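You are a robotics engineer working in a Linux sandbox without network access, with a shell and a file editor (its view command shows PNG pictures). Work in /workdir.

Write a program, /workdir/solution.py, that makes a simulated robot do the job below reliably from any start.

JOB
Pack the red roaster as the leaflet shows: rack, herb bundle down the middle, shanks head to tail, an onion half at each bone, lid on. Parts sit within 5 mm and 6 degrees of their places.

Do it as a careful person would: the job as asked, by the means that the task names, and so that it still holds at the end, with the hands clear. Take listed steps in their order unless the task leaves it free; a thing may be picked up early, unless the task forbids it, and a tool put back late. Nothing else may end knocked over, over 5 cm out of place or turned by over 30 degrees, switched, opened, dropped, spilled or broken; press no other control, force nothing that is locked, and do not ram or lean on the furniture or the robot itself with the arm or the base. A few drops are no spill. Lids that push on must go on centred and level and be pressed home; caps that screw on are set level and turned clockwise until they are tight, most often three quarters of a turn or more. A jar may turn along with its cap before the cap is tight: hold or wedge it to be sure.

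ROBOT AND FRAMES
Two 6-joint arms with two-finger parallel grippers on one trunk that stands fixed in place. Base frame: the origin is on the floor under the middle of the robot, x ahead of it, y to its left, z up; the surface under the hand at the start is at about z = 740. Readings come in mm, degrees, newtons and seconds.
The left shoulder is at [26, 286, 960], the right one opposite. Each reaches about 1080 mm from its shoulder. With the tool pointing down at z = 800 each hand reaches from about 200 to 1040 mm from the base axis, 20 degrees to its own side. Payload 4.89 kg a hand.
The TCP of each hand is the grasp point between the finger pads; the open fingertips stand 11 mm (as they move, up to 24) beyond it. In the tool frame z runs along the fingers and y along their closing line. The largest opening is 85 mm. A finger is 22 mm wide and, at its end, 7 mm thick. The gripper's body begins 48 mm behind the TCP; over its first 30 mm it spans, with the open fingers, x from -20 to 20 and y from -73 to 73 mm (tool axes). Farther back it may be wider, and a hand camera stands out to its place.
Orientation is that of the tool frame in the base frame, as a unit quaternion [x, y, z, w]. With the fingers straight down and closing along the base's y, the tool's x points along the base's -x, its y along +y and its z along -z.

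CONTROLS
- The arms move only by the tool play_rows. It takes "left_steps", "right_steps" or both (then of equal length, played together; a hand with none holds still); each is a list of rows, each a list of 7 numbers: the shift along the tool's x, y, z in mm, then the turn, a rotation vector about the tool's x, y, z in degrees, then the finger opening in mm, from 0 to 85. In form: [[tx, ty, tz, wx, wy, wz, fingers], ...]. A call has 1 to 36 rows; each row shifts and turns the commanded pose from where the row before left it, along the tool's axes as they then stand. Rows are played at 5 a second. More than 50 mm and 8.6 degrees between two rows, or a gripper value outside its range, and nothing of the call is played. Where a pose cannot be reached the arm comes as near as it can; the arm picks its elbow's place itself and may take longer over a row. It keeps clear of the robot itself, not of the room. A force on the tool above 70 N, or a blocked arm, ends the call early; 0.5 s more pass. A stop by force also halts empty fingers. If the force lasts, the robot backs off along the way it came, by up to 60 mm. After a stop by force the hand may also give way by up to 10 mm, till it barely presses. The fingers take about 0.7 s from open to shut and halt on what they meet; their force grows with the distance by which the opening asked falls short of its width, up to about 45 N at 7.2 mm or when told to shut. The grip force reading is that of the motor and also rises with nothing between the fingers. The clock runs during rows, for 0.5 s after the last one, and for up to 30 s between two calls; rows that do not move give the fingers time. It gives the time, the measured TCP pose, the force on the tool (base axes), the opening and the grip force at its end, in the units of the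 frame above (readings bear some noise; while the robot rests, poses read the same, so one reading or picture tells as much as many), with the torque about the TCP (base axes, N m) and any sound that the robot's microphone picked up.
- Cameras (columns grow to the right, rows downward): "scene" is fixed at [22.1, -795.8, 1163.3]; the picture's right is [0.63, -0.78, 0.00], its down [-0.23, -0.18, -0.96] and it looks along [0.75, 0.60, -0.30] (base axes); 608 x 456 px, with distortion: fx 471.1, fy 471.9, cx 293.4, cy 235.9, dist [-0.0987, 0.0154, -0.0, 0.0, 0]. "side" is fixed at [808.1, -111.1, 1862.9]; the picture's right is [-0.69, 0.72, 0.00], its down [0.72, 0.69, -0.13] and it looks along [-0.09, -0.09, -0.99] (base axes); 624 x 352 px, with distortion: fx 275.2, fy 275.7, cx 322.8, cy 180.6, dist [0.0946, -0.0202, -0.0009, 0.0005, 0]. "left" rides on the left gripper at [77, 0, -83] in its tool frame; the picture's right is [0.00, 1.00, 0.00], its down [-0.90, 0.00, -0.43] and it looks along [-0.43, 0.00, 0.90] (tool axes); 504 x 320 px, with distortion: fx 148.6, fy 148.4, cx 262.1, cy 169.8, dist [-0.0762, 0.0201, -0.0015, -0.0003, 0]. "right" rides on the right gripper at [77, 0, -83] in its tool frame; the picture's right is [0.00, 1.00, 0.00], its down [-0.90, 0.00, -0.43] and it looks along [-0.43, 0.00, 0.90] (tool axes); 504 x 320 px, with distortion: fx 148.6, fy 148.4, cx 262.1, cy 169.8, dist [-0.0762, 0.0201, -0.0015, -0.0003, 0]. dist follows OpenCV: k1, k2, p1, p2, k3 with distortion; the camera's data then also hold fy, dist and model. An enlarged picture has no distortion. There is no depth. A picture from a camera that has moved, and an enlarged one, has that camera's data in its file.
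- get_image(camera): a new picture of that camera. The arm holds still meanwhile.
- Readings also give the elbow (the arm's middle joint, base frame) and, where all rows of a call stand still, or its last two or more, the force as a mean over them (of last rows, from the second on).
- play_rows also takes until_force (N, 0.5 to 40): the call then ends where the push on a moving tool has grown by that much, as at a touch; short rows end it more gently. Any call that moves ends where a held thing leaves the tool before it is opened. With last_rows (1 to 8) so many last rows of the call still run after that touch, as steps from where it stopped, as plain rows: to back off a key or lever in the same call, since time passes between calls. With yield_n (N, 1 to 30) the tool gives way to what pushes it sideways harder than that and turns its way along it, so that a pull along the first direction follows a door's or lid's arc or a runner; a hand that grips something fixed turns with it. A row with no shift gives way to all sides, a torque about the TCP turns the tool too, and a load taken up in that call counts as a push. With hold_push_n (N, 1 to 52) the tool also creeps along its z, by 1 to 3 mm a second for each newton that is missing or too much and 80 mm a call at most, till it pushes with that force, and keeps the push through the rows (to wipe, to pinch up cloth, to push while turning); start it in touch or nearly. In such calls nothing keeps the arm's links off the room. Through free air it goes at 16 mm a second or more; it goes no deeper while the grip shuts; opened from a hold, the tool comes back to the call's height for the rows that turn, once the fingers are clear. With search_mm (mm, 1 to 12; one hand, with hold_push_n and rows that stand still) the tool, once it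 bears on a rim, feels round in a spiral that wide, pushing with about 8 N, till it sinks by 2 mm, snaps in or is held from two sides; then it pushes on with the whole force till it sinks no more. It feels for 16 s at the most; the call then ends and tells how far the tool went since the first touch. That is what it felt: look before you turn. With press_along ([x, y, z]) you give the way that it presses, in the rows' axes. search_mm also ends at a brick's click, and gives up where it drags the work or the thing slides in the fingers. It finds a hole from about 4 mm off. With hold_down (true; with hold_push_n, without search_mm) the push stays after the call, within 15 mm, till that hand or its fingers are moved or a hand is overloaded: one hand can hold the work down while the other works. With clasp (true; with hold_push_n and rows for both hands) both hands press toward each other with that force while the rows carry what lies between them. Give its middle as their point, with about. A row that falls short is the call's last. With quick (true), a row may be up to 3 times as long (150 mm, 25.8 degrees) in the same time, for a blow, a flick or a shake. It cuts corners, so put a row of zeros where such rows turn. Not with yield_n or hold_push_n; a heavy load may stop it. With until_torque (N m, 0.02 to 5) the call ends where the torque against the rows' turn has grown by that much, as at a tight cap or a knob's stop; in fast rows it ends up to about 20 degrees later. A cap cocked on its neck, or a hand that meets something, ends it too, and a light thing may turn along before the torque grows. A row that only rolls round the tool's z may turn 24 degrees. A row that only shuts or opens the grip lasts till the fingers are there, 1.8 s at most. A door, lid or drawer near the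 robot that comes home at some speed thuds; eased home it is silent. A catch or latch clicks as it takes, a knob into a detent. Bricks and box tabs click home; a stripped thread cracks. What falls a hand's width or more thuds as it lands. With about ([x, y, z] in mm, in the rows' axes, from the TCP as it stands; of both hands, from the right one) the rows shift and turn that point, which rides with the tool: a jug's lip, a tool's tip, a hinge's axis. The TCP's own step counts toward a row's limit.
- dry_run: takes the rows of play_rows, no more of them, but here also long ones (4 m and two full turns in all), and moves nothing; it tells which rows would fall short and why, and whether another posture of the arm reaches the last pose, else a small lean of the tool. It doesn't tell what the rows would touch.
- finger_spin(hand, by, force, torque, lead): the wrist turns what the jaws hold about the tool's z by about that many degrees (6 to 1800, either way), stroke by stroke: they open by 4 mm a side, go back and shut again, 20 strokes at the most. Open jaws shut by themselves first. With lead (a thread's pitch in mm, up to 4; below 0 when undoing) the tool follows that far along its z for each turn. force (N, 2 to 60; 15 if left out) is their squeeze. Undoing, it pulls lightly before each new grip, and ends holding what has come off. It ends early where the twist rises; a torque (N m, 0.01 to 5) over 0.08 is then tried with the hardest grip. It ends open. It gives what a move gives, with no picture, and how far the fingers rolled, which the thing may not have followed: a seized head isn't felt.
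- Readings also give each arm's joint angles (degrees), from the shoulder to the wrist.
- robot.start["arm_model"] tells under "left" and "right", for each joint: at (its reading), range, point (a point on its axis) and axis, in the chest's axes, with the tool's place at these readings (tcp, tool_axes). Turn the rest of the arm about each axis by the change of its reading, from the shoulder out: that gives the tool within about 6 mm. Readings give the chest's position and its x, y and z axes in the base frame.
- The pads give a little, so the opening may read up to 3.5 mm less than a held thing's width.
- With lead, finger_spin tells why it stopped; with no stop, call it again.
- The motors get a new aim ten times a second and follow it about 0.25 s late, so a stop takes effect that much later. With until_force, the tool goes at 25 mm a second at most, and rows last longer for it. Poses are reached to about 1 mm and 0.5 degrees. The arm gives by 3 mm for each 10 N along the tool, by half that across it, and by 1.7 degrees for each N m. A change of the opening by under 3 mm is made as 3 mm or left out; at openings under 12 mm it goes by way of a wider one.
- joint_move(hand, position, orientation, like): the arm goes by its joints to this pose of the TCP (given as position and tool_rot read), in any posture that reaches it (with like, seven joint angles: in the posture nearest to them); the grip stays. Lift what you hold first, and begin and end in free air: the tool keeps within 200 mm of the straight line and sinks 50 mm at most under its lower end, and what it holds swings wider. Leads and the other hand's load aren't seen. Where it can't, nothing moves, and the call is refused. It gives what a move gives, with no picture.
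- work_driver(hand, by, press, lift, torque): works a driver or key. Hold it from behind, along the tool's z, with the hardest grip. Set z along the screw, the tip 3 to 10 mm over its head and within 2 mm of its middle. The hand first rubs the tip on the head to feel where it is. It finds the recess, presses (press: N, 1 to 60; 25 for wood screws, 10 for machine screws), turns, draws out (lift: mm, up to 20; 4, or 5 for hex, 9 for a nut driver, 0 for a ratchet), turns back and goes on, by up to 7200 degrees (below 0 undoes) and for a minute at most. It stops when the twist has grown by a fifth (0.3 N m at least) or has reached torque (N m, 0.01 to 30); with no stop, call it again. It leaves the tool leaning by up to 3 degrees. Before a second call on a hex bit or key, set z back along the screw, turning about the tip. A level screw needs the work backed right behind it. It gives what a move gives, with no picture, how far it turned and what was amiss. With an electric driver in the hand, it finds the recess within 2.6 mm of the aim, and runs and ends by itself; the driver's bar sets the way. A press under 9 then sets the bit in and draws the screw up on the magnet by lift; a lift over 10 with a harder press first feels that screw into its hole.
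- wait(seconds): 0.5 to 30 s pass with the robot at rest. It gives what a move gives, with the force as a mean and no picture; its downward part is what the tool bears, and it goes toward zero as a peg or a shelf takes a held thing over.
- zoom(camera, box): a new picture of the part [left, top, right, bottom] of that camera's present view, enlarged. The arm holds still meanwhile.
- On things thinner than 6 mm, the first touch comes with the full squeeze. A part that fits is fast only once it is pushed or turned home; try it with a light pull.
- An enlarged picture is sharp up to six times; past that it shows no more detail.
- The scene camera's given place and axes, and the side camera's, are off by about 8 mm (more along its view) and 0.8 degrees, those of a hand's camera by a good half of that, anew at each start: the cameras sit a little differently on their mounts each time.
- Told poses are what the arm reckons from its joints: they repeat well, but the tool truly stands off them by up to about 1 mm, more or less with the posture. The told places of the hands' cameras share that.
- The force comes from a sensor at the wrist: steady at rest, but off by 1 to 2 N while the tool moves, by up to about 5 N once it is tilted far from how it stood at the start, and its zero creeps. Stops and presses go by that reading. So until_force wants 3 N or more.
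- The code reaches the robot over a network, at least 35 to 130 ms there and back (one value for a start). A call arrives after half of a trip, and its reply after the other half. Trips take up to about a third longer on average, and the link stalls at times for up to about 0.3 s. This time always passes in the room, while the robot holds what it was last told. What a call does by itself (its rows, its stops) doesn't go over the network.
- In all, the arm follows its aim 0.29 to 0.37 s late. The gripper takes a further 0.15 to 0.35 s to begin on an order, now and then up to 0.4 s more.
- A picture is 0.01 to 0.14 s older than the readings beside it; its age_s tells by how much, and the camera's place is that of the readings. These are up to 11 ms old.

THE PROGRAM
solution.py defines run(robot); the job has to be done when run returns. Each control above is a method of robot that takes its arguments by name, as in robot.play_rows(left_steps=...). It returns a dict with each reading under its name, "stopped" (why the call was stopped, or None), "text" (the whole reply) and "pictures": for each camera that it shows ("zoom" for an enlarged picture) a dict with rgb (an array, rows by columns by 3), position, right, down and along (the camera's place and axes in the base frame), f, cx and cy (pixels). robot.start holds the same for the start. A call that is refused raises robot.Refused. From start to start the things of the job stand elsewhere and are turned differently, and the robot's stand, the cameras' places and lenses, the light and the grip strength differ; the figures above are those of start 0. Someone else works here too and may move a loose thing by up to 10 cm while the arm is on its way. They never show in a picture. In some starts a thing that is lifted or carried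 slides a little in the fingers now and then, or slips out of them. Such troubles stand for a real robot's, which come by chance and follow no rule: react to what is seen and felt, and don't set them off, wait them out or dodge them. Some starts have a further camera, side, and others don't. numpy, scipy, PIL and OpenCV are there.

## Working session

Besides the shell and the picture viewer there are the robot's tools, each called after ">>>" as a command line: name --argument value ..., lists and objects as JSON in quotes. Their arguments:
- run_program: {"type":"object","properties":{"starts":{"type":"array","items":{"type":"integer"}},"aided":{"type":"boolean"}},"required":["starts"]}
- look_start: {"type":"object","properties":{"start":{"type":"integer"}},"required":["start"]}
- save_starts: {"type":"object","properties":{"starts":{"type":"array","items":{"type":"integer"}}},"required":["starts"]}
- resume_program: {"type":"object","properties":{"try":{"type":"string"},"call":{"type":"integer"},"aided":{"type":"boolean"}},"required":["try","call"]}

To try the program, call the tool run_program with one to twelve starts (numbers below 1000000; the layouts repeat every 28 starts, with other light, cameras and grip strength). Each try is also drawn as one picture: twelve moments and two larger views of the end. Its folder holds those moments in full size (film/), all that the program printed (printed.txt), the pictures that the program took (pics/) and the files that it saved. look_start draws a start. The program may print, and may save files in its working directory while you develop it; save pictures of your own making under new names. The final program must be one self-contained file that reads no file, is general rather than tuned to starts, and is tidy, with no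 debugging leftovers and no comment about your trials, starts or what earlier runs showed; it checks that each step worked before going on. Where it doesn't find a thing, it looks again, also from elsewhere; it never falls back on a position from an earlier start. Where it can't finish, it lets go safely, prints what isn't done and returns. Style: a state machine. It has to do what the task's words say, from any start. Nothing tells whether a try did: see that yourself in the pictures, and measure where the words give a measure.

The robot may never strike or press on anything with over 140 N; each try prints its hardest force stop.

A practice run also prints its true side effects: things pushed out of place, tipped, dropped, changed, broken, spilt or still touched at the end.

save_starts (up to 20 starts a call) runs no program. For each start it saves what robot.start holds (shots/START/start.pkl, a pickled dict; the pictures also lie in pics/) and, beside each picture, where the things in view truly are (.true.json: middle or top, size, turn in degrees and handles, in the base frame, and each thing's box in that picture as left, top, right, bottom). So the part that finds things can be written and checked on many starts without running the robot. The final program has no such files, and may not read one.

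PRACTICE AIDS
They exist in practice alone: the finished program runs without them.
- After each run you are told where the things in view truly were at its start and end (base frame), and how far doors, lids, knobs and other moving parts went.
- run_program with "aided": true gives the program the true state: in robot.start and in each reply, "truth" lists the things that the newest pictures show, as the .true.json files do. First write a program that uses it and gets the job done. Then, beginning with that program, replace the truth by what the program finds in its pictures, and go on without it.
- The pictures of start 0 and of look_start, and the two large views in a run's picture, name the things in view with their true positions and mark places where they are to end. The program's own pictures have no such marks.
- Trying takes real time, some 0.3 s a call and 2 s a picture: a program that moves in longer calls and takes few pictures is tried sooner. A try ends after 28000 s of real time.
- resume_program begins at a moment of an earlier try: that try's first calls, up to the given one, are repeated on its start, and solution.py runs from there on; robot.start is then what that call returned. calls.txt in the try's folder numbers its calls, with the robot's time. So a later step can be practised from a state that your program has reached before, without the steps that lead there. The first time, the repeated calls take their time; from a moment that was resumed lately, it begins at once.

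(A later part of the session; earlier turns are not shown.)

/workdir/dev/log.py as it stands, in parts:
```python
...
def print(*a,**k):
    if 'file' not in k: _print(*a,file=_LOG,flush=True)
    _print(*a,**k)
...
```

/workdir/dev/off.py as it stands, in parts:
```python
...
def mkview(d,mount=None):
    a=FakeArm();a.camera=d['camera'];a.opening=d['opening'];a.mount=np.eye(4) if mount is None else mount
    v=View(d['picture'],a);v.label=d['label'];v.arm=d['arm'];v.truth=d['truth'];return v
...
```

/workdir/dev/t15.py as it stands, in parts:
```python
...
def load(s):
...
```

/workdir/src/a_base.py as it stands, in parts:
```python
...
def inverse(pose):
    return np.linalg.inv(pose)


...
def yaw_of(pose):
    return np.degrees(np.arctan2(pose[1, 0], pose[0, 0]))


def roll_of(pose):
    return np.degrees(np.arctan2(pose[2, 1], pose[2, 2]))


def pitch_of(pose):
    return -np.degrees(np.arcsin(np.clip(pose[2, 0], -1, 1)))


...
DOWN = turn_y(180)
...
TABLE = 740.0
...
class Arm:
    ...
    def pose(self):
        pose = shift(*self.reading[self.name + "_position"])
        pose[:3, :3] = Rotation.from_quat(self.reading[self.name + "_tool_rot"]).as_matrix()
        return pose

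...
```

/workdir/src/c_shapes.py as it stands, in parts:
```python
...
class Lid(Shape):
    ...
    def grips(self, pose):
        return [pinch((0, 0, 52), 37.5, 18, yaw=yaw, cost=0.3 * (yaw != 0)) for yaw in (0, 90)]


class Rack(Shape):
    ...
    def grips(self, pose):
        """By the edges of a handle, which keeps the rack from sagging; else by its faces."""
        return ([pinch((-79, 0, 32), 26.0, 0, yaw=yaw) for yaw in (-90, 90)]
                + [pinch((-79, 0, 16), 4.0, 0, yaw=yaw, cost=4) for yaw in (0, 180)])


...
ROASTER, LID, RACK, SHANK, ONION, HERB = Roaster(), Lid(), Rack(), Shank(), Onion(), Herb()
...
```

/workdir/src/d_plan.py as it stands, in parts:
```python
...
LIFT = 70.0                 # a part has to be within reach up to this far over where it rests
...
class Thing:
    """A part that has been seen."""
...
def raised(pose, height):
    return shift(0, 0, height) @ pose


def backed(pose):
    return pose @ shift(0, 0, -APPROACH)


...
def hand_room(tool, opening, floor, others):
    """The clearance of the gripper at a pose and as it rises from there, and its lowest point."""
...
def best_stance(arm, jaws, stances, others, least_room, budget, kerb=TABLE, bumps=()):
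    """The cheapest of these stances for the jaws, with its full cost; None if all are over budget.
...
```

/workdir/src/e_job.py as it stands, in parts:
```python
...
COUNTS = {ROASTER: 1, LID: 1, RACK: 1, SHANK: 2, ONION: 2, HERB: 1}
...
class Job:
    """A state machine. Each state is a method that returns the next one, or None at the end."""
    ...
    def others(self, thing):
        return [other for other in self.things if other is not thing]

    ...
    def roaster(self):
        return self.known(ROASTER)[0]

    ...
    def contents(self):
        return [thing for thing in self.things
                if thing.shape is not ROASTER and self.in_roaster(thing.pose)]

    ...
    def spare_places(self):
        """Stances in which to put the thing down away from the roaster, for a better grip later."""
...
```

View /workdir/runs/022_start64/film.png

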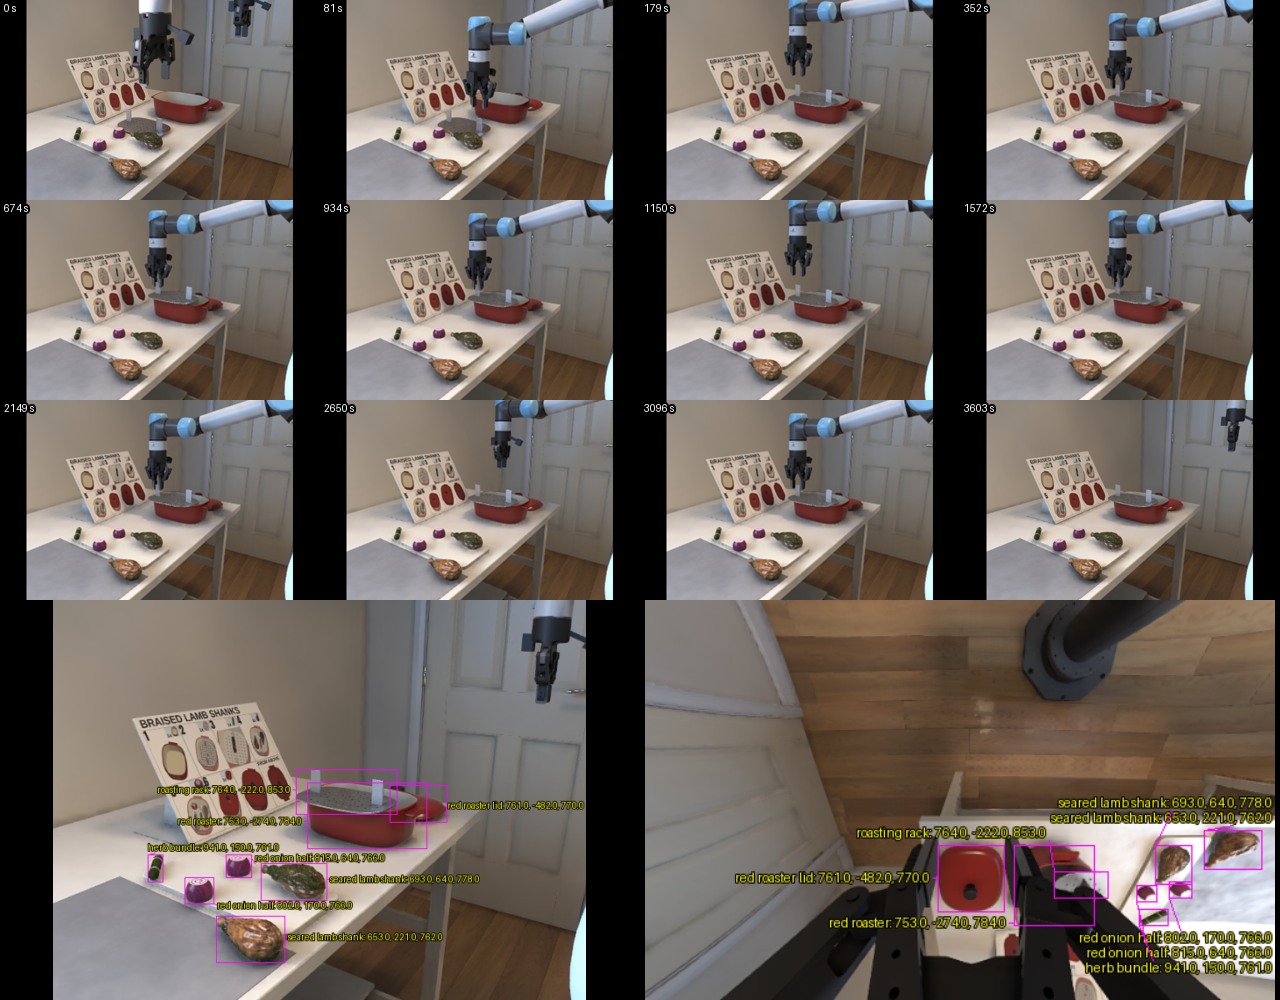

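```bash
cd /workdir && grep -c "" runs/*/log.txt 2>/dev/null | wc -l; for d in runs/0{1,2}*; do [ -f $d/log.txt ] && echo "$d $(grep -c 'left the tool\|left the hand' $d/log.txt) $(grep 'SLIP after' $d/log.txt | sed 's/ *SLIP after//' | tr '\n' ';' | cut -c1-330)"; done; ls runs/022_start10; grep -n "SLIP\|in: \|^[A-Z]" runs/022_start10/log.txt | sed -n 18,75p | cut -c1-200
```

```text
17
runs/015_start0 2 
runs/016_start30 4 
runs/016_start61 20 
runs/016_start64 7 
runs/016_start76 11 
runs/016_start77 1 
runs/016_start81 32 
runs/021_start30 0 
runs/021_start61 2  11.3s moved [-156.4 -252.1   61.5] set_down;
runs/021_start64 10  1.2s moved [-0.2 -0.1 42. ] carry; 1.4s moved [-0.1 -0.1 39. ] carry; 1.1s moved [-0.1  0.  42.6] carry; 1.2s moved [-0.7 -0.5 42.8] carry; 1.0s moved [-0.5 -0.2 40.2] carry;
runs/021_start76 7  11.0s moved [-263.6 -206.3   64.8] set_down; 1.5s moved [-0.4 -0.1 74. ] carry; 14.0s moved [   3.5 -248.1   50.3] set_down;
runs/021_start77 0 
runs/021_start81 6  4.3s moved [-142.8 -105.7  130.2] carry; 3.6s moved [  40.4 -107.2  142. ] carry; 8.8s moved [  -2.9 -224.1  100. ] set_down;
runs/022_start10 3 
runs/022_start30 1 
runs/022_start64 1 
runs/022_start76 1 
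calls.txt
data.pkl
film
film.png
log.txt
pics
printed.txt
solution.py
53:MAKE_PLAN t=106 call 63 pic 26 herb bundle left
55:GRASP t=106 call 63 pic 26 herb bundle left
60:CARRY t=123 call 68 pic 27 herb bundle left
62:SET_DOWN t=129 call 71 pic 28 herb bundle left
69:CHOOSE t=149 call 78 pic 28 herb bundle left
70:MEASURE t=149 call 78 pic 28 herb bundle left
72:MAKE_PLAN t=159 call 83 pic 30 herb bundle right
74:GRASP t=159 call 83 pic 30 herb bundle right
79:CARRY t=174 call 88 pic 31 herb bundle right
84:SET_DOWN t=178 call 92 pic 33 herb bundle right
91:INSPECT t=198 call 99 pic 33 herb bundle right
94:   in: rack (0.4,2.1,13.2 y0.9 p0.0 r0.0) TRUE (0.0,2.0,13.2 y1.0 p-0.0 r0.0) t0
95:   in: herb bundle (0.4,-0.7,22.2 y0.5 p0.0 r0.0) TRUE (0.0,-1.0,22.0 y-179.0 p-0.0 r0.0) t0
96:CHOOSE t=202 call 103 pic 35 herb bundle right
97:MEASURE t=202 call 103 pic 35 shank right
99:MAKE_PLAN t=206 call 107 pic 37 shank right
101:GRASP t=206 call 107 pic 37 shank right
108:CARRY t=224 call 114 pic 38 shank right
109:    SLIP forced at [  2.1  57.4 115.1]
112:Setback: the held thing left the tool
113:RECOVER t=233 call 118 pic 38 shank right
114:TAKE_STOCK t=233 call 118 pic 38 shank right
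124:INSPECT t=237 call 122 pic 40 shank right
127:   in: rack (0.4,2.1,13.2 y0.9 p0.0 r0.0) TRUE (0.0,2.0,13.2 y1.0 p-0.0 r0.0) t0
128:   in: herb bundle (0.3,-0.8,22.2 y0.5 p0.0 r0.0) TRUE (0.0,-1.0,22.0 y-179.0 p-0.0 r0.0) t0
129:CHOOSE t=242 call 126 pic 42 shank right
130:MEASURE t=242 call 126 pic 42 shank right
132:MAKE_PLAN t=247 call 130 pic 44 shank right
133:MEASURE t=247 call 130 pic 44 shank right
135:MAKE_PLAN t=263 call 135 pic 46 shank left
137:GRASP t=263 call 135 pic 46 shank left
144:CARRY t=286 call 142 pic 47 shank left
146:SET_DOWN t=291 call 145 pic 48 shank left
153:CHOOSE t=310 call 152 pic 48 shank left
154:MEASURE t=310 call 152 pic 48 shank left
156:MAKE_PLAN t=321 call 157 pic 50 shank right
158:GRASP t=321 call 157 pic 50 shank right
165:CARRY t=341 call 164 pic 51 shank right
169:SET_DOWN t=345 call 168 pic 53 shank right
176:INSPECT t=365 call 175 pic 53 shank right
180:   in: rack (0.4,2.1,13.2 y0.9 p0.0 r0.0) TRUE (0.0,2.0,13.2 y1.0 p-0.0 r0.0) t0
181:   in: herb bundle (0.3,-0.7,22.2 y0.6 p0.0 r0.0) TRUE (0.0,-1.0,22.0 y-179.0 p-0.0 r0.0) t0
182:   in: shank (-29.5,40.4,39.2 y1.5 p0.0 r0.0) TRUE (-30.0,41.0,39.0 y1.0 p-0.0 r0.0) t0
183:CHOOSE t=368 call 179 pic 55 shank right
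184:MEASURE t=368 call 179 pic 55 shank right
186:MAKE_PLAN t=373 call 183 pic 57 shank right
188:GRASP t=373 call 183 pic 57 shank right
195:CARRY t=394 call 190 pic 58 shank right
197:SET_DOWN t=399 call 193 pic 59 shank right
204:CHOOSE t=419 call 200 pic 59 shank right
205:MEASURE t=419 call 200 pic 59 shank right
207:MAKE_PLAN t=423 call 204 pic 61 shank right
209:GRASP t=423 call 204 pic 61 shank right
215:CARRY t=440 call 210 pic 62 shank right
216:    SLIP forced at [  0.    0.  115.6]
219:Setback: the held thing left the tool
220:RECOVER t=449 call 214 pic 62 shank right
221:TAKE_STOCK t=449 call 214 pic 62 shank right
```

```bash
cd /workdir && cat dev/off.py dev/show.py; cat dev/t15.py | head -60
```

```text
import sys,glob,pickle,time,os
from PIL import Image
np_=__import__('numpy');np_.set_printoptions(linewidth=170,suppress=True,precision=2)
exec(open('/workdir/src/a_base.py').read())
for n in ('b_vision','c_shapes','d_plan'):
    if os.path.exists('/workdir/src/%s.py'%n): exec(compile(open('/workdir/src/%s.py'%n).read(),n,'exec'))
class FakeArm: pass
def mkview(d,mount=None):
    a=FakeArm();a.camera=d['camera'];a.opening=d['opening'];a.mount=np.eye(4) if mount is None else mount
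    v=View(d['picture'],a);v.label=d['label'];v.arm=d['arm'];v.truth=d['truth'];return v
def tr(v,name): return [t for t in v.truth if t['name']==name]
SETS=sorted(glob.glob('/workdir/runs/01[34]_*/data.pkl'))
def views(f):
    m=pickle.load(open(f.replace('data.pkl','mount.pkl'),'rb'))
    return [mkview(d,m[d['arm']]) for d in pickle.load(open(f,'rb'))]
def grid(ims,cols,size=None,out='/workdir/pics/m.png'):
    ims=[np.clip(i,0,255).astype(np.uint8) for i in ims];ims=[np.dstack([i]*3) if i.ndim==2 else i for i in ims]
    size=size or ims[0].shape[1::-1];ims=[cv2.resize(i,size,interpolation=cv2.INTER_AREA) for i in ims]
    while len(ims)%cols: ims.append(ims[0]*0)
    Image.fromarray(np.vstack([np.hstack(ims[i:i+cols]) for i in range(0,len(ims),cols)])).save(out)
import sys,pickle,numpy as np,cv2
from PIL import Image
ims=[]
for a in sys.argv[1:]:
    d,idx=a.split(':');D=pickle.load(open('/workdir/runs/%s/data.pkl'%d,'rb'))
    for i in idx.split(','):
        im=np.array(D[int(i)]['picture']['rgb']).copy();im=cv2.resize(im,(630,400),interpolation=cv2.INTER_AREA)
        cv2.putText(im,'%s %s %s'%(d[4:],i,D[int(i)]['label']),(5,18),0,0.55,(255,255,0),2);ims.append(im)
c=2 if len(ims)<=4 else 3
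while len(ims)%c: ims.append(ims[0]*0)
Image.fromarray(np.vstack([np.hstack(ims[i:i+c]) for i in range(0,len(ims),c)])).save('/workdir/pics/m.png')
exec(open('/workdir/dev/t7.py').read().split("if __name__")[0])
import json
class Rb: pass
def load(s):
    rb=Rb();rb.start=pickle.load(open(f'/workdir/shots/{s}/start.pkl','rb'))
    T={}
    for f in sorted(glob.glob(f'/workdir/shots/{s}/pics/*.true.json')):
        for t in json.load(open(f))['things']: T[(t['name'],tuple(t['centre']))]=t
    th=[]
    for t in T.values():
        if t['name'] in KINDS:
            x=Thing(KINDS[t['name']],tpose(t));x.is_level=t['tilt']<2;x.tilt=t['tilt']
            if x.shape is SHANK and t['tilt']>30: x.pose=x.pose@turn_x(t['tilt'])
            th.append(x)
    return Arm(rb,'left'),Arm(rb,'right'),th
SL=[(RACK,shift(0,0,DECK)),(HERB,shift(0,0,DECK+9)),(SHANK,level(-28,41,DECK+26)),(SHANK,level(28,-41,DECK+26,180)),(ONION,shift(70,38,DECK+14)),(ONION,shift(-70,-38,DECK+14)),(LID,shift(0,0,80))]
def desc(arm,x,p,others):
    a,b=p.start@p.grip.entry.tool,p.goal@p.grip.hold.tool;h=p.grip.hold.tool@DOWN
    ra=hand_room(a,p.grip.hold.width+4,0,others)[0];rb=hand_room(b,p.grip.hold.width+4,0,others)[0]
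    return f"{arm.name[0]}[x{h[0,3]:.0f} z{h[2,3]:.0f} t{tilt_of(a@DOWN):.0f}/{tilt_of(b@DOWN):.0f} s{arm.reach(a)[1]:.0f}/{arm.reach(b)[1]:.0f} c{ra:.0f}/{rb:.1f}]"
if __name__=='__main__':
  for s in map(int,sys.argv[1:]):
    L,R,th=load(s);ro=[x for x in th if x.shape is ROASTER][0];home=[x for x in th if x.shape is RACK][0].pose.copy();home[2,3]=TABLE
    done=[];free=list(range(7));t0=time.time();print(s,end=': ')
    while free:
        sh=SL[free[0]][0];ids=[i for i in free if SL[i][0] is sh]
        x=min((x for x in th if x.shape is sh and x not in done),key=lambda x:gap(x.pose,ro.pose));others=[o for o in th if o is not x]
        print(sh.name[0].upper(),end=' ')
        for tries in range(5):
            arms=[R,L] if sh.firm or R.reach(placed(DOWN,x.pose[:3,3]))[0]>-30 else [L,R]
            for arm in arms:
                p=arm is R and x.is_level and plan_transfer(arm,x,[stance(sh,ro.pose@SL[i][1]@t) for i in ids for t in sh.turns()],others,0)
                if p: break
                p=plan_transfer(arm,x,[stance(sh,level(max(ro.pose[0,3]-70,home[0,3]-105),home[1,3],TABLE,y)@sh.righted(x.pose),0.005*abs(wrap(y,180))) for y in range(0,360,30)],others,0)
                if p: break
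            if not p: print('FAIL',end=' ');break
            print(desc(arm,x,p,others),end=' ');x.pose=p.goal;x.is_level=tilt_of(p.goal)<1
            if gap(p.goal,ro.pose)<100: break
        i=min(ids,key=lambda i:gap(ro.pose@SL[i][1],x.pose));x.pose=ro.pose@SL[i][1];free.remove(i);done.append(x)
    print('%.0fs'%(time.time()-t0))
```

```bash
cd /workdir && sed -n 215,262p runs/022_start10/log.txt | cut -c1-260; python3 dev/show.py 022_start10:62,63,64,65,66,67 
```

```text
CARRY t=440 call 210 pic 62 shank right
    SLIP forced at [  0.    0.  115.6]
    #213 r 4 rows ask 55.7 -> [800.3, -215.4, 910.5] F [-0.9, -0.8, -0.8] w 56.1 f 0.0 
    #214 r 3 rows ask 36.4 -> [800.3, -215.3, 910.5] F [-1.0, -1.0, -0.6] w 36.9 f 0.1 
Setback: the held thing left the tool
RECOVER t=449 call 214 pic 62 shank right
TAKE_STOCK t=449 call 214 pic 62 shank right
   scan [ 808. -218.] 240 right 7s ['shank ERR(0.2,-1.7,-0.7 y-0.3 t81)']
   stock onion half (844.6,254.2,765.8 y0.0 p-2.6 r-1.0)
   stock onion half (907.7,156.8,765.0 y0.0 p-1.1 r-0.6)
   stock roaster (779.9,-176.8,740.0 y0.2 p-0.0 r-0.0)
   stock lid (801.0,-389.3,739.6 y4.5 p0.5 r1.2)
   stock rack (780.3,-174.7,753.2 y1.1 p-0.0 r-0.0)
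   stock herb bundle (780.2,-177.5,762.2 y0.8 p0.0 r-0.0)
   stock shank (750.2,-136.5,779.2 y1.7 p0.0 r-0.0)
   stock shank (766.2,-185.7,773.3 y-166.3 p13.9 r87.4)
INSPECT t=453 call 218 pic 64 shank right
   refit herb bundle True level (773.3,-153.2,762.2 y19.0 p0.0 r-0.0)  ERR(1.3,-0.2,0.2 y-0.0 t0) share 0.90 free (773.4,-153.3,762.3 y19.0 p2.2 r-0.0) flat 0.90
   refit shank True level (750.3,-136.0,779.2 y2.3 p0.0 r0.0)  ERR(1.3,-2.0,0.2 y0.3 t0) share 0.77 free (750.5,-135.6,779.4 y2.3 p1.2 r-7.0) flat 0.76
   refit shank True NOTLEVEL (766.2,-185.5,773.5 y-166.3 p15.4 r87.6)  ERR(0.2,-1.5,-0.5 y-0.3 t81) share 0.91 free (766.2,-185.5,773.5 y-166.3 p15.4 r87.6)
   roaster (779.9,-176.8,740.0 y0.2 p-0.0 r-0.0)  ERR(0.9,-0.8,0.0 y0.2 t0) filled ['rack', 'left shank']
   in: rack (0.4,2.1,13.2 y0.9 p0.0 r0.0) TRUE (0.0,2.0,13.2 y1.0 p-0.0 r0.0) t0
   in: herb bundle (-6.5,23.6,22.2 y18.8 p0.0 r0.0) TRUE (-7.0,23.0,22.0 y-161.0 p-0.0 r0.0) t0
   in: shank (-29.4,40.9,39.2 y2.1 p0.0 r0.0) TRUE (-30.0,42.0,39.0 y2.0 p-0.0 r0.0) t0
   in: shank (-13.7,-8.7,33.5 y-166.5 p15.4 r87.6) TRUE (-13.0,-8.0,34.0 y-166.0 p-0.0 r0.0) t81
CHOOSE t=458 call 222 pic 66 shank right
MEASURE t=458 call 222 pic 66 shank right
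MAKE_PLAN t=458 call 222 pic 66 shank right
   plan hold (-31.2,16.5,-2.6 y-155.0 p-1.6 r93.5) w50.9 goal (719.3,239.2,780.8 y180.0 p-0.0 r31.8) margins 2 4 room 0.7/12.0
GRASP t=458 call 222 pic 66 shank right
    #224 r 14 rows ask 54.9 -> [803.6, -186.2, 856.5] F [-0.3, -0.3, 0.4] w 54.9 f 0.0 
   fit1 shank pic 66 share 0.89 delta [ 1.8  3.1  0.4  0.   0.1 -8.1]  ERR(-2.3,-1.8,2.0 y-0.6 t81) guess  ERR(0.2,-1.5,-0.5 y-0.3 t81)
    #226 r 25 rows ask 54.9 -> [791.6, -182.4, 796.9] F [-0.2, -0.2, 0.0] w 54.9 f 0.0 
    #227 r 3 rows ask 44.4 -> [791.8, -182.5, 797.2] F [-0.3, -0.2, -0.1] w 50.1 f 18.9 
CARRY t=480 call 227 pic 67 shank right
   fit1 shank pic 67 share 0.90 delta [ 1.4 -1.   0.1 -0.   0.2  0.5]  ERR(1.1,0.9,0.8 y-1.2 t39) guess  ERR(2.4,0.0,1.2 y-1.7 t39)
SET_DOWN t=486 call 230 pic 68 shank right
    #232 r 36 rows ask 44.4 -> [749.5, 224.0, 804.4] F [0.7, 0.1, -1.9] w 50.1 f 18.1 
    #233 r 4 rows ask 44.4 -> [749.1, 223.8, 792.6] F [0.9, -0.1, -2.4] w 50.1 f 18.0 
    #234 r 23 rows ask 44.4 -> [750.6, 223.5, 792.7] F [0.2, 0.0, -0.8] w 50.1 f 17.8 stopped in row 4 (right hand): the force on the tool changed by as much as was asked; the 
   rests 5.6 over; off [ 1.   4.6 -3.   0.1  0.1  0.2]  ERR(2.6,-0.5,1.4 y-0.9 t39)
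    #235 r 3 rows ask 59.1 -> [750.6, 224.5, 795.3] F [-0.5, 1.5, 4.0] w 58.5 f 0.0 
   let go at (719.6,238.5,786.4 y-179.9 p-0.2 r32.0)  ERR(10.6,-13.5,14.4 y-11.9 t86)
INSPECT t=505 call 237 pic 68 shank right
   refit herb bundle True level (773.6,-153.3,762.2 y19.4 p0.0 r-0.0)  ERR(1.6,-0.3,0.2 y0.4 t0) share 0.93 free (773.7,-153.3,763.2 y19.5 p0.4 r0.0) flat 0.91
   refit shank True level (750.4,-136.0,779.2 y2.4 p-0.0 r0.0)  ERR(1.4,-2.0,0.2 y0.4 t0) share 0.77 free (750.4,-135.8,780.0 y2.1 p-0.6 r-7.0) flat 0.77
   roaster (779.8,-176.8,740.0 y0.1 p-0.0 r-0.0)  ERR(0.8,-0.8,0.0 y0.1 t0) filled ['rack', 'left shank']
   in: rack (0.4,2.1,13.2 y0.9 p0.0 r0.0) TRUE (0.0,2.0,13.2 y1.0 p-0.0 r0.0) t0
```

View /workdir/pics/m.png

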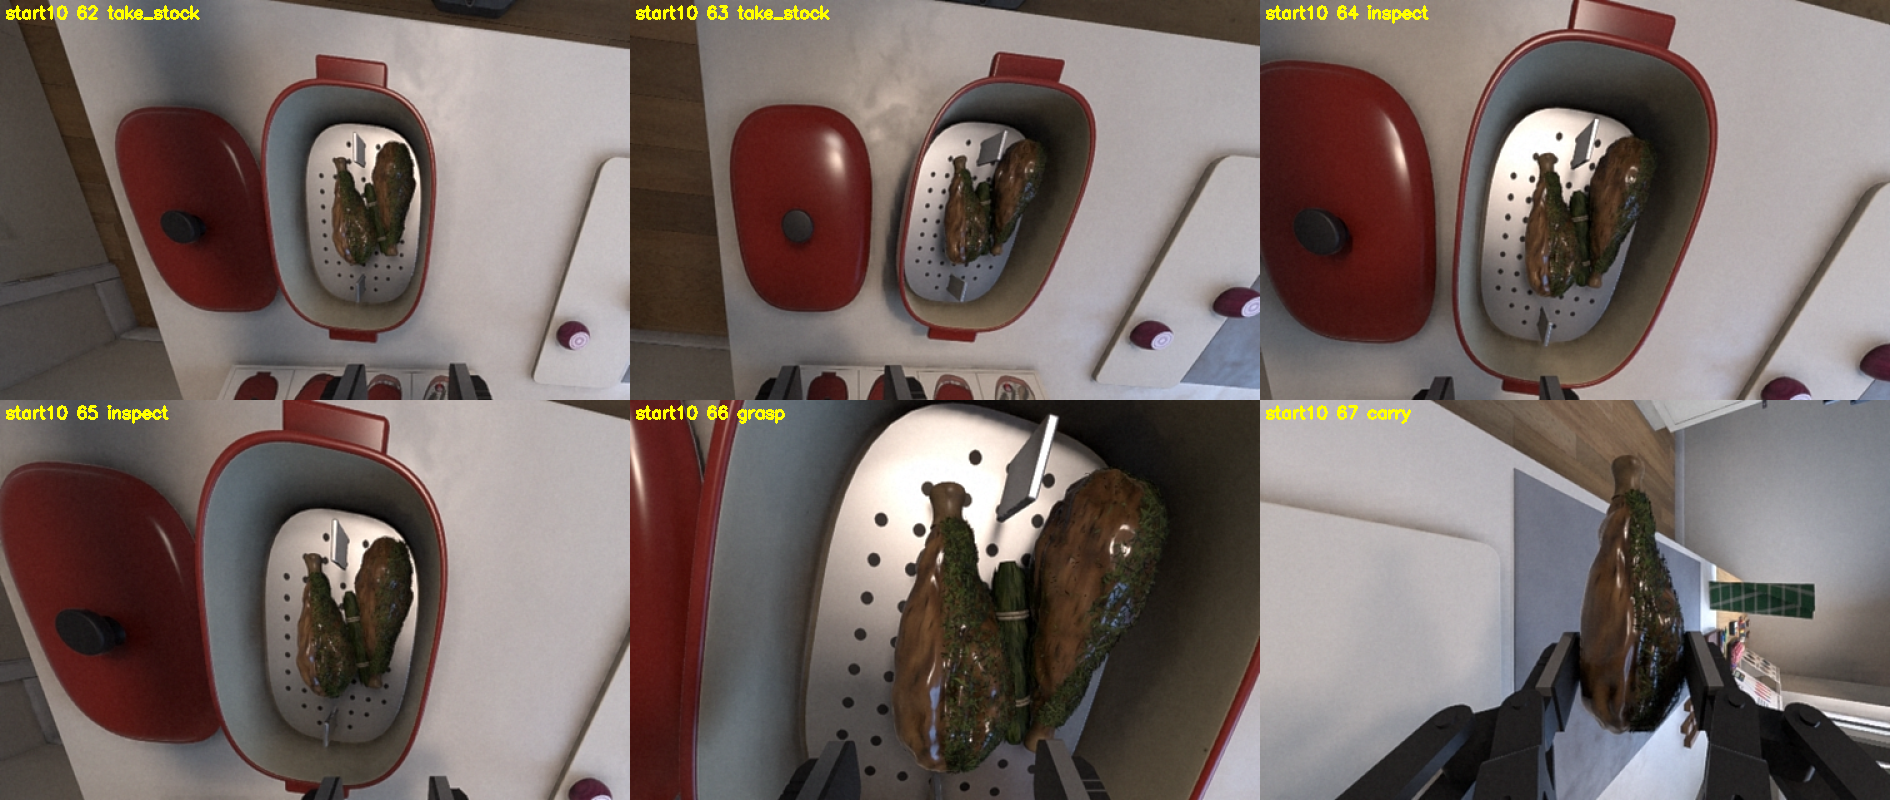

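```bash
cd /workdir && cat > dev/state.py <<'EOF'
# rebuild a job from a saved picture's list of things
exec(open('/workdir/dev/off.py').read())
exec(compile(open('/workdir/src/e_job.py').read(),'e_job','exec'))
NAMES={s.name:s for s in COUNTS}
class Rb: pass
def job_at(run,i):
    D=pickle.load(open('/workdir/runs/%s/data.pkl'%run,'rb'));rb=Rb();rb.start=pickle.load(open('/workdir/shots/0/start.pkl','rb'))
    j=Job(rb)
    for n,p,l in D[i]['things']:
        t=Thing(NAMES[n],p);t.is_level=l;j.things.append(t)
    j.row=[p for d in D if d['label']=='take_stock' for n,p,l in d['things'] if n=='rack'][0][:2,3]
    near=max(j.roaster.pose[0,3]-70,j.row[0]-105)
    j.spots=[((near+dx,j.row[1],TABLE),dx/60) for dx in (0,70,140)]
    return j,D
def d(p): return '(%.1f,%.1f,%.1f y%.1f p%.1f r%.1f)'%(*p[:3,3],yaw_of(p),pitch_of(p),roll_of(p))
def vw(D,i): return mkview(D[i],D[i]['mount'])
EOF
cat > dev/t30.py <<'EOF'
exec(open('/workdir/dev/state.py').read())
for run,i in (('022_start76',80),('022_start10',66)):
    j,D=job_at(run,i)
    for t in j.contents(): print(t.shape.name,d(inverse(j.roaster.pose)@t.pose),t.is_level)
    t=j.thing=[t for t in j.contents() if t.shape is SHANK and not t.is_level][0];oth=j.others(t)
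    st=j.spare_places();print(len(st),'stances',d(st[0].pose))
    G=SHANK.grips(t.pose);res=[]
    for g in G:
        tool=t.pose@g.entry.tool
        ok=all(map(j.right.reaches,(tool,raised(tool,LIFT),backed(tool))))
        room=hand_room(tool,g.entry.width+4,TABLE,oth)[0]
        put=best_stance(j.right,g.hold,st,oth,0,np.inf) if room>-2 and ok else None
        if ok: res.append((room,g,put))
    res.sort(key=lambda r:-r[0]);print(len(G),len(res),sum(r[2] is not None for r in res))
    for room,g,put in res[:8]: print('%.1f'%room,d(t.pose@g.hold.tool@DOWN),'x%.0f'%g.hold.tool[0,3],put and d(put.pose))
EOF
python3 dev/t30.py; python3 dev/show.py 022_start76:48,49,54,55,80,81
```

```text
rack (0.7,0.1,13.2 y-0.4 p0.0 r-0.0) True
herb bundle (17.4,-41.6,22.2 y169.1 p0.0 r-0.0) True
shank (-31.3,54.0,39.2 y16.3 p-0.0 r-0.0) True
shank (-6.6,23.9,33.6 y-168.1 p11.2 r82.8) False
36 stances (826.8,24.1,768.8 y0.0 p-0.0 r29.4)
990 556 0
1.5 (910.6,-160.3,794.0 y-163.3 p11.2 r-25.0) x-24 None
1.5 (910.6,-160.3,794.0 y16.7 p-11.2 r25.0) x-24 None
0.1 (907.4,-161.1,793.0 y11.3 p-22.0 r26.6) x-21 None
-0.2 (913.1,-157.1,795.3 y-159.5 p-0.2 r-18.4) x-27 None
-0.2 (913.1,-157.1,795.3 y20.5 p0.2 r18.4) x-27 None
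-1.7 (904.3,-161.9,791.0 y4.3 p-33.5 r29.8) x-17 None
-2.0 (909.8,-158.2,794.9 y-163.3 p11.2 r-18.7) x-24 None
-2.0 (909.8,-158.2,794.9 y16.7 p-11.2 r18.7) x-24 None
rack (0.4,2.1,13.2 y0.9 p0.0 r0.0) True
herb bundle (-6.5,23.6,22.2 y18.8 p0.0 r0.0) True
shank (-29.4,40.9,39.2 y2.1 p0.0 r0.0) True
shank (-13.7,-8.7,33.5 y-166.5 p15.4 r87.6) False
36 stances (709.9,15.4,768.8 y0.0 p-0.0 r31.8)
990 601 0
3.3 (792.5,-184.8,797.2 y-161.0 p-9.1 r-12.2) x-31 None
3.3 (792.5,-184.8,797.2 y19.0 p9.1 r12.2) x-31 None
1.7 (788.8,-185.8,797.5 y-163.8 p3.7 r-12.1) x-27 None
1.7 (788.8,-185.8,797.5 y16.2 p-3.7 r12.1) x-27 None
1.0 (783.2,-187.3,794.6 y-161.0 p-9.1 r-12.2) x-21 None
1.0 (783.2,-187.3,794.6 y19.0 p9.1 r12.2) x-21 None
0.9 (791.7,-184.4,793.3 y-161.0 p-9.1 r-12.2) x-29 None
0.9 (791.7,-184.4,793.3 y19.0 p9.1 r12.2) x-29 None
```

View /workdir/pics/m.png

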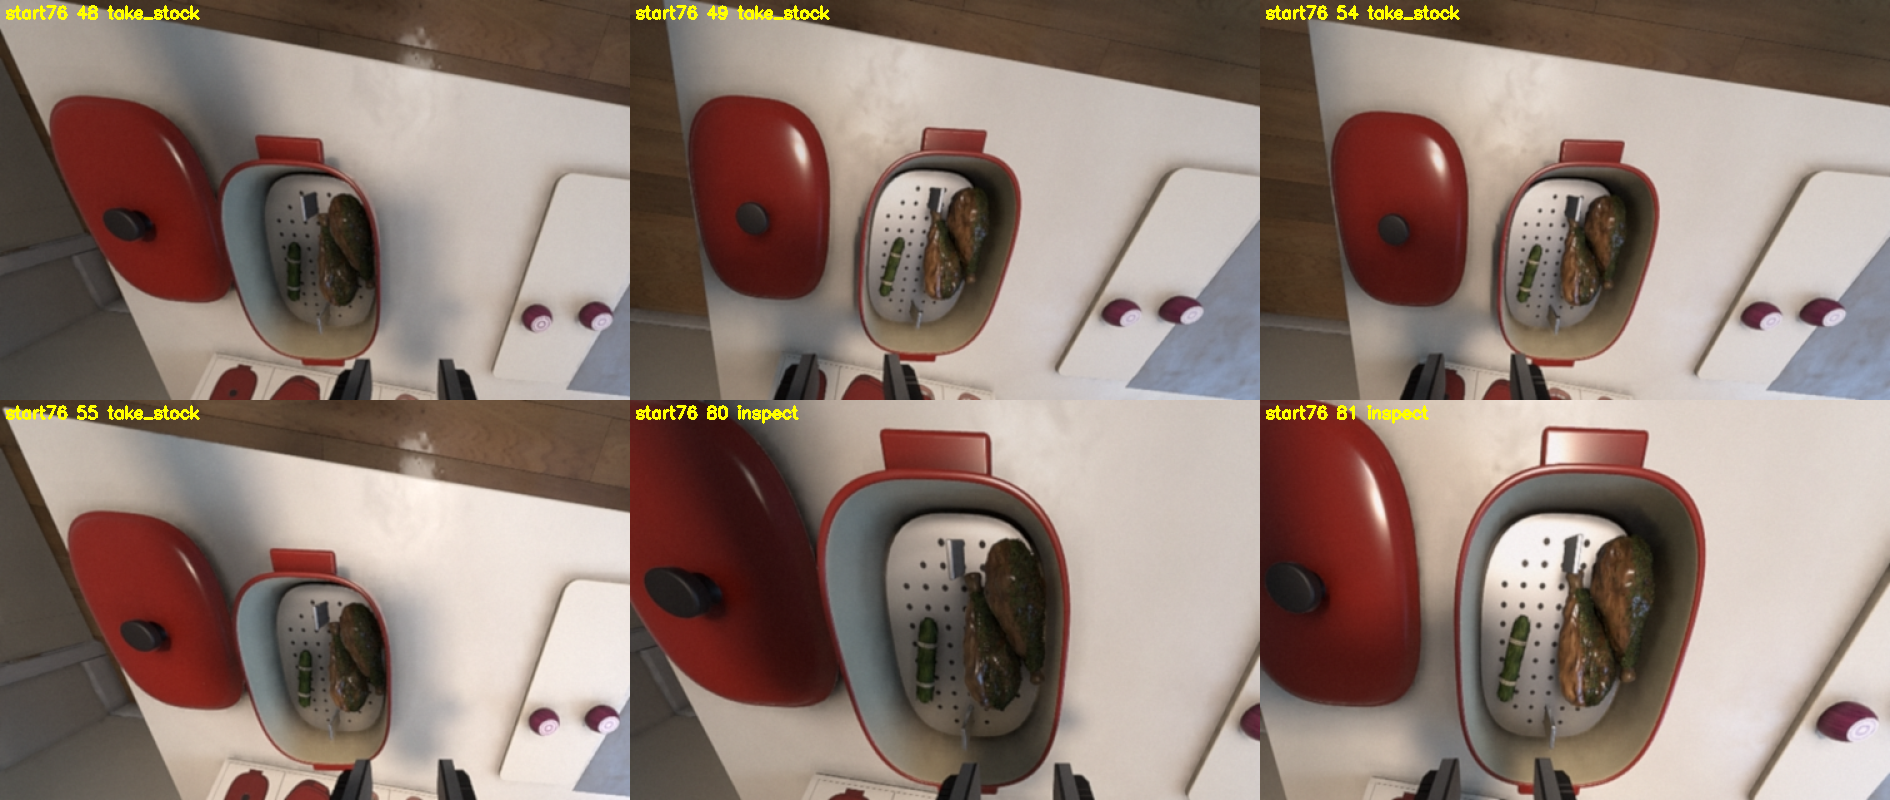

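```bash
cd /workdir && for r in 021_start30 021_start64 021_start76 021_start81 016_start30 016_start64; do echo $r; grep -A14 "plan hold" runs/$r/log.txt | awk '/plan hold/{p=0; if ($0 !~ /r-?0.0\) margins/ && $0 ~ /goal/) p=1} p&&/plan hold|rests|let go/' | cut -c1-200;  grep "NOTLEVEL" runs/$r/log.txt | grep shank | cut -c1-150; done
```

```text
021_start30
   plan hold (4.0,17.0,5.5 y180.0 p0.0 r65.0) w48.3 goal (647.1,-88.3,768.8 y150.0 p-0.0 r23.6) margins 8 6 room 12.0/9.2
   rests 1.3 over; off [ 0.8  0.4 -1.3  0.1  0.4  0. ]  ERR(-1.9,-0.4,1.0 y-0.7 t34)
   refit shank True NOTLEVEL (685.3,231.9,762.6 y155.0 p14.8 r71.2)  ERR(0.3,0.9,0.6 y0.0 t81) share 0.75 free (685.3,231.9,762.6 y155.0 p14.8 r71.2)
   refit shank True NOTLEVEL (639.5,-82.4,764.5 y150.2 p12.3 r43.0)  ERR(0.5,0.6,1.5 y-0.8 t35) share 0.93 free (639.5,-82.4,764.5 y150.2 p12.3 r43.0)
021_start64
   plan hold (12.8,-10.0,-18.0 y174.1 p-8.1 r-144.0) w40.6 goal (698.7,-66.5,766.4 y180.0 p-0.0 r-101.0) margins 8 3 room 12.0/12.0
   rests 0.9 over; off [ 0.2 -0.6 -0.6  0.2 -0.3 -0. ]  ERR(-1.3,2.5,2.3 y-4.8 t54)
   let go at (698.7,-66.5,767.3 y-179.8 p0.1 r-100.8)  ERR(-2.3,5.5,3.3 y-3.8 t62)
   plan hold (-24.0,-13.5,4.0 y-180.0 p-0.0 r-62.9) w53.4 goal (698.7,-66.5,770.0 y180.0 p-0.0 r-28.8) margins 8 8 room 12.0/12.0
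   rests -0.9 over; off [-0.6  0.4  0.9 -0.1 -0.3  0.2]  ERR(0.3,0.4,0.9 y-1.0 t9)
   refit shank True NOTLEVEL (652.3,218.4,765.2 y-10.4 p-2.0 r-157.0)  ERR(-0.7,-2.6,3.2 y-3.4 t110) share 0.49 free (652.3,218.4,765.2 y-10.4 p-2.0 r
   refit shank True NOTLEVEL (700.6,-72.7,764.6 y-175.4 p5.8 r-81.7)  ERR(-0.4,-0.7,0.6 y0.6 t62) share 0.88 free (700.6,-72.7,764.6 y-175.4 p5.8 r-81
021_start76
021_start81
016_start30
   plan hold (-22.0,13.0,7.7 y180.0 p-0.0 r45.9) w53.7 goal (647.3,-88.2,768.5 y-150.0 p-0.0 r17.9) margins 8 8 room 12.0/12.0
   plan hold (18.8,16.8,4.5 y-11.1 p4.6 r-67.6) w41.3 goal (647.3,-88.2,768.8 y0.0 p-0.0 r25.1) margins 8 3 room 12.0/12.0
   refit shank True NOTLEVEL (611.9,-44.2,764.7 y-152.1 p4.1 r59.9)  ERR(-1.1,0.8,0.7 y-0.1 t53) share 0.93 free (611.9,-44.2,764.7 y-152.1 p4.1 r59.9
   refit shank True NOTLEVEL (685.5,232.0,762.2 y154.9 p14.7 r74.1)  ERR(0.5,1.0,0.2 y-0.1 t81) share 0.72 free (685.5,232.0,762.2 y154.9 p14.7 r74.1)
   refit shank True NOTLEVEL (653.1,-88.6,764.5 y0.6 p12.3 r28.3)  ERR(0.1,-0.6,1.5 y-0.4 t35) share 0.88 free (653.1,-88.6,764.5 y0.6 p12.3 r28.3)
016_start64
```

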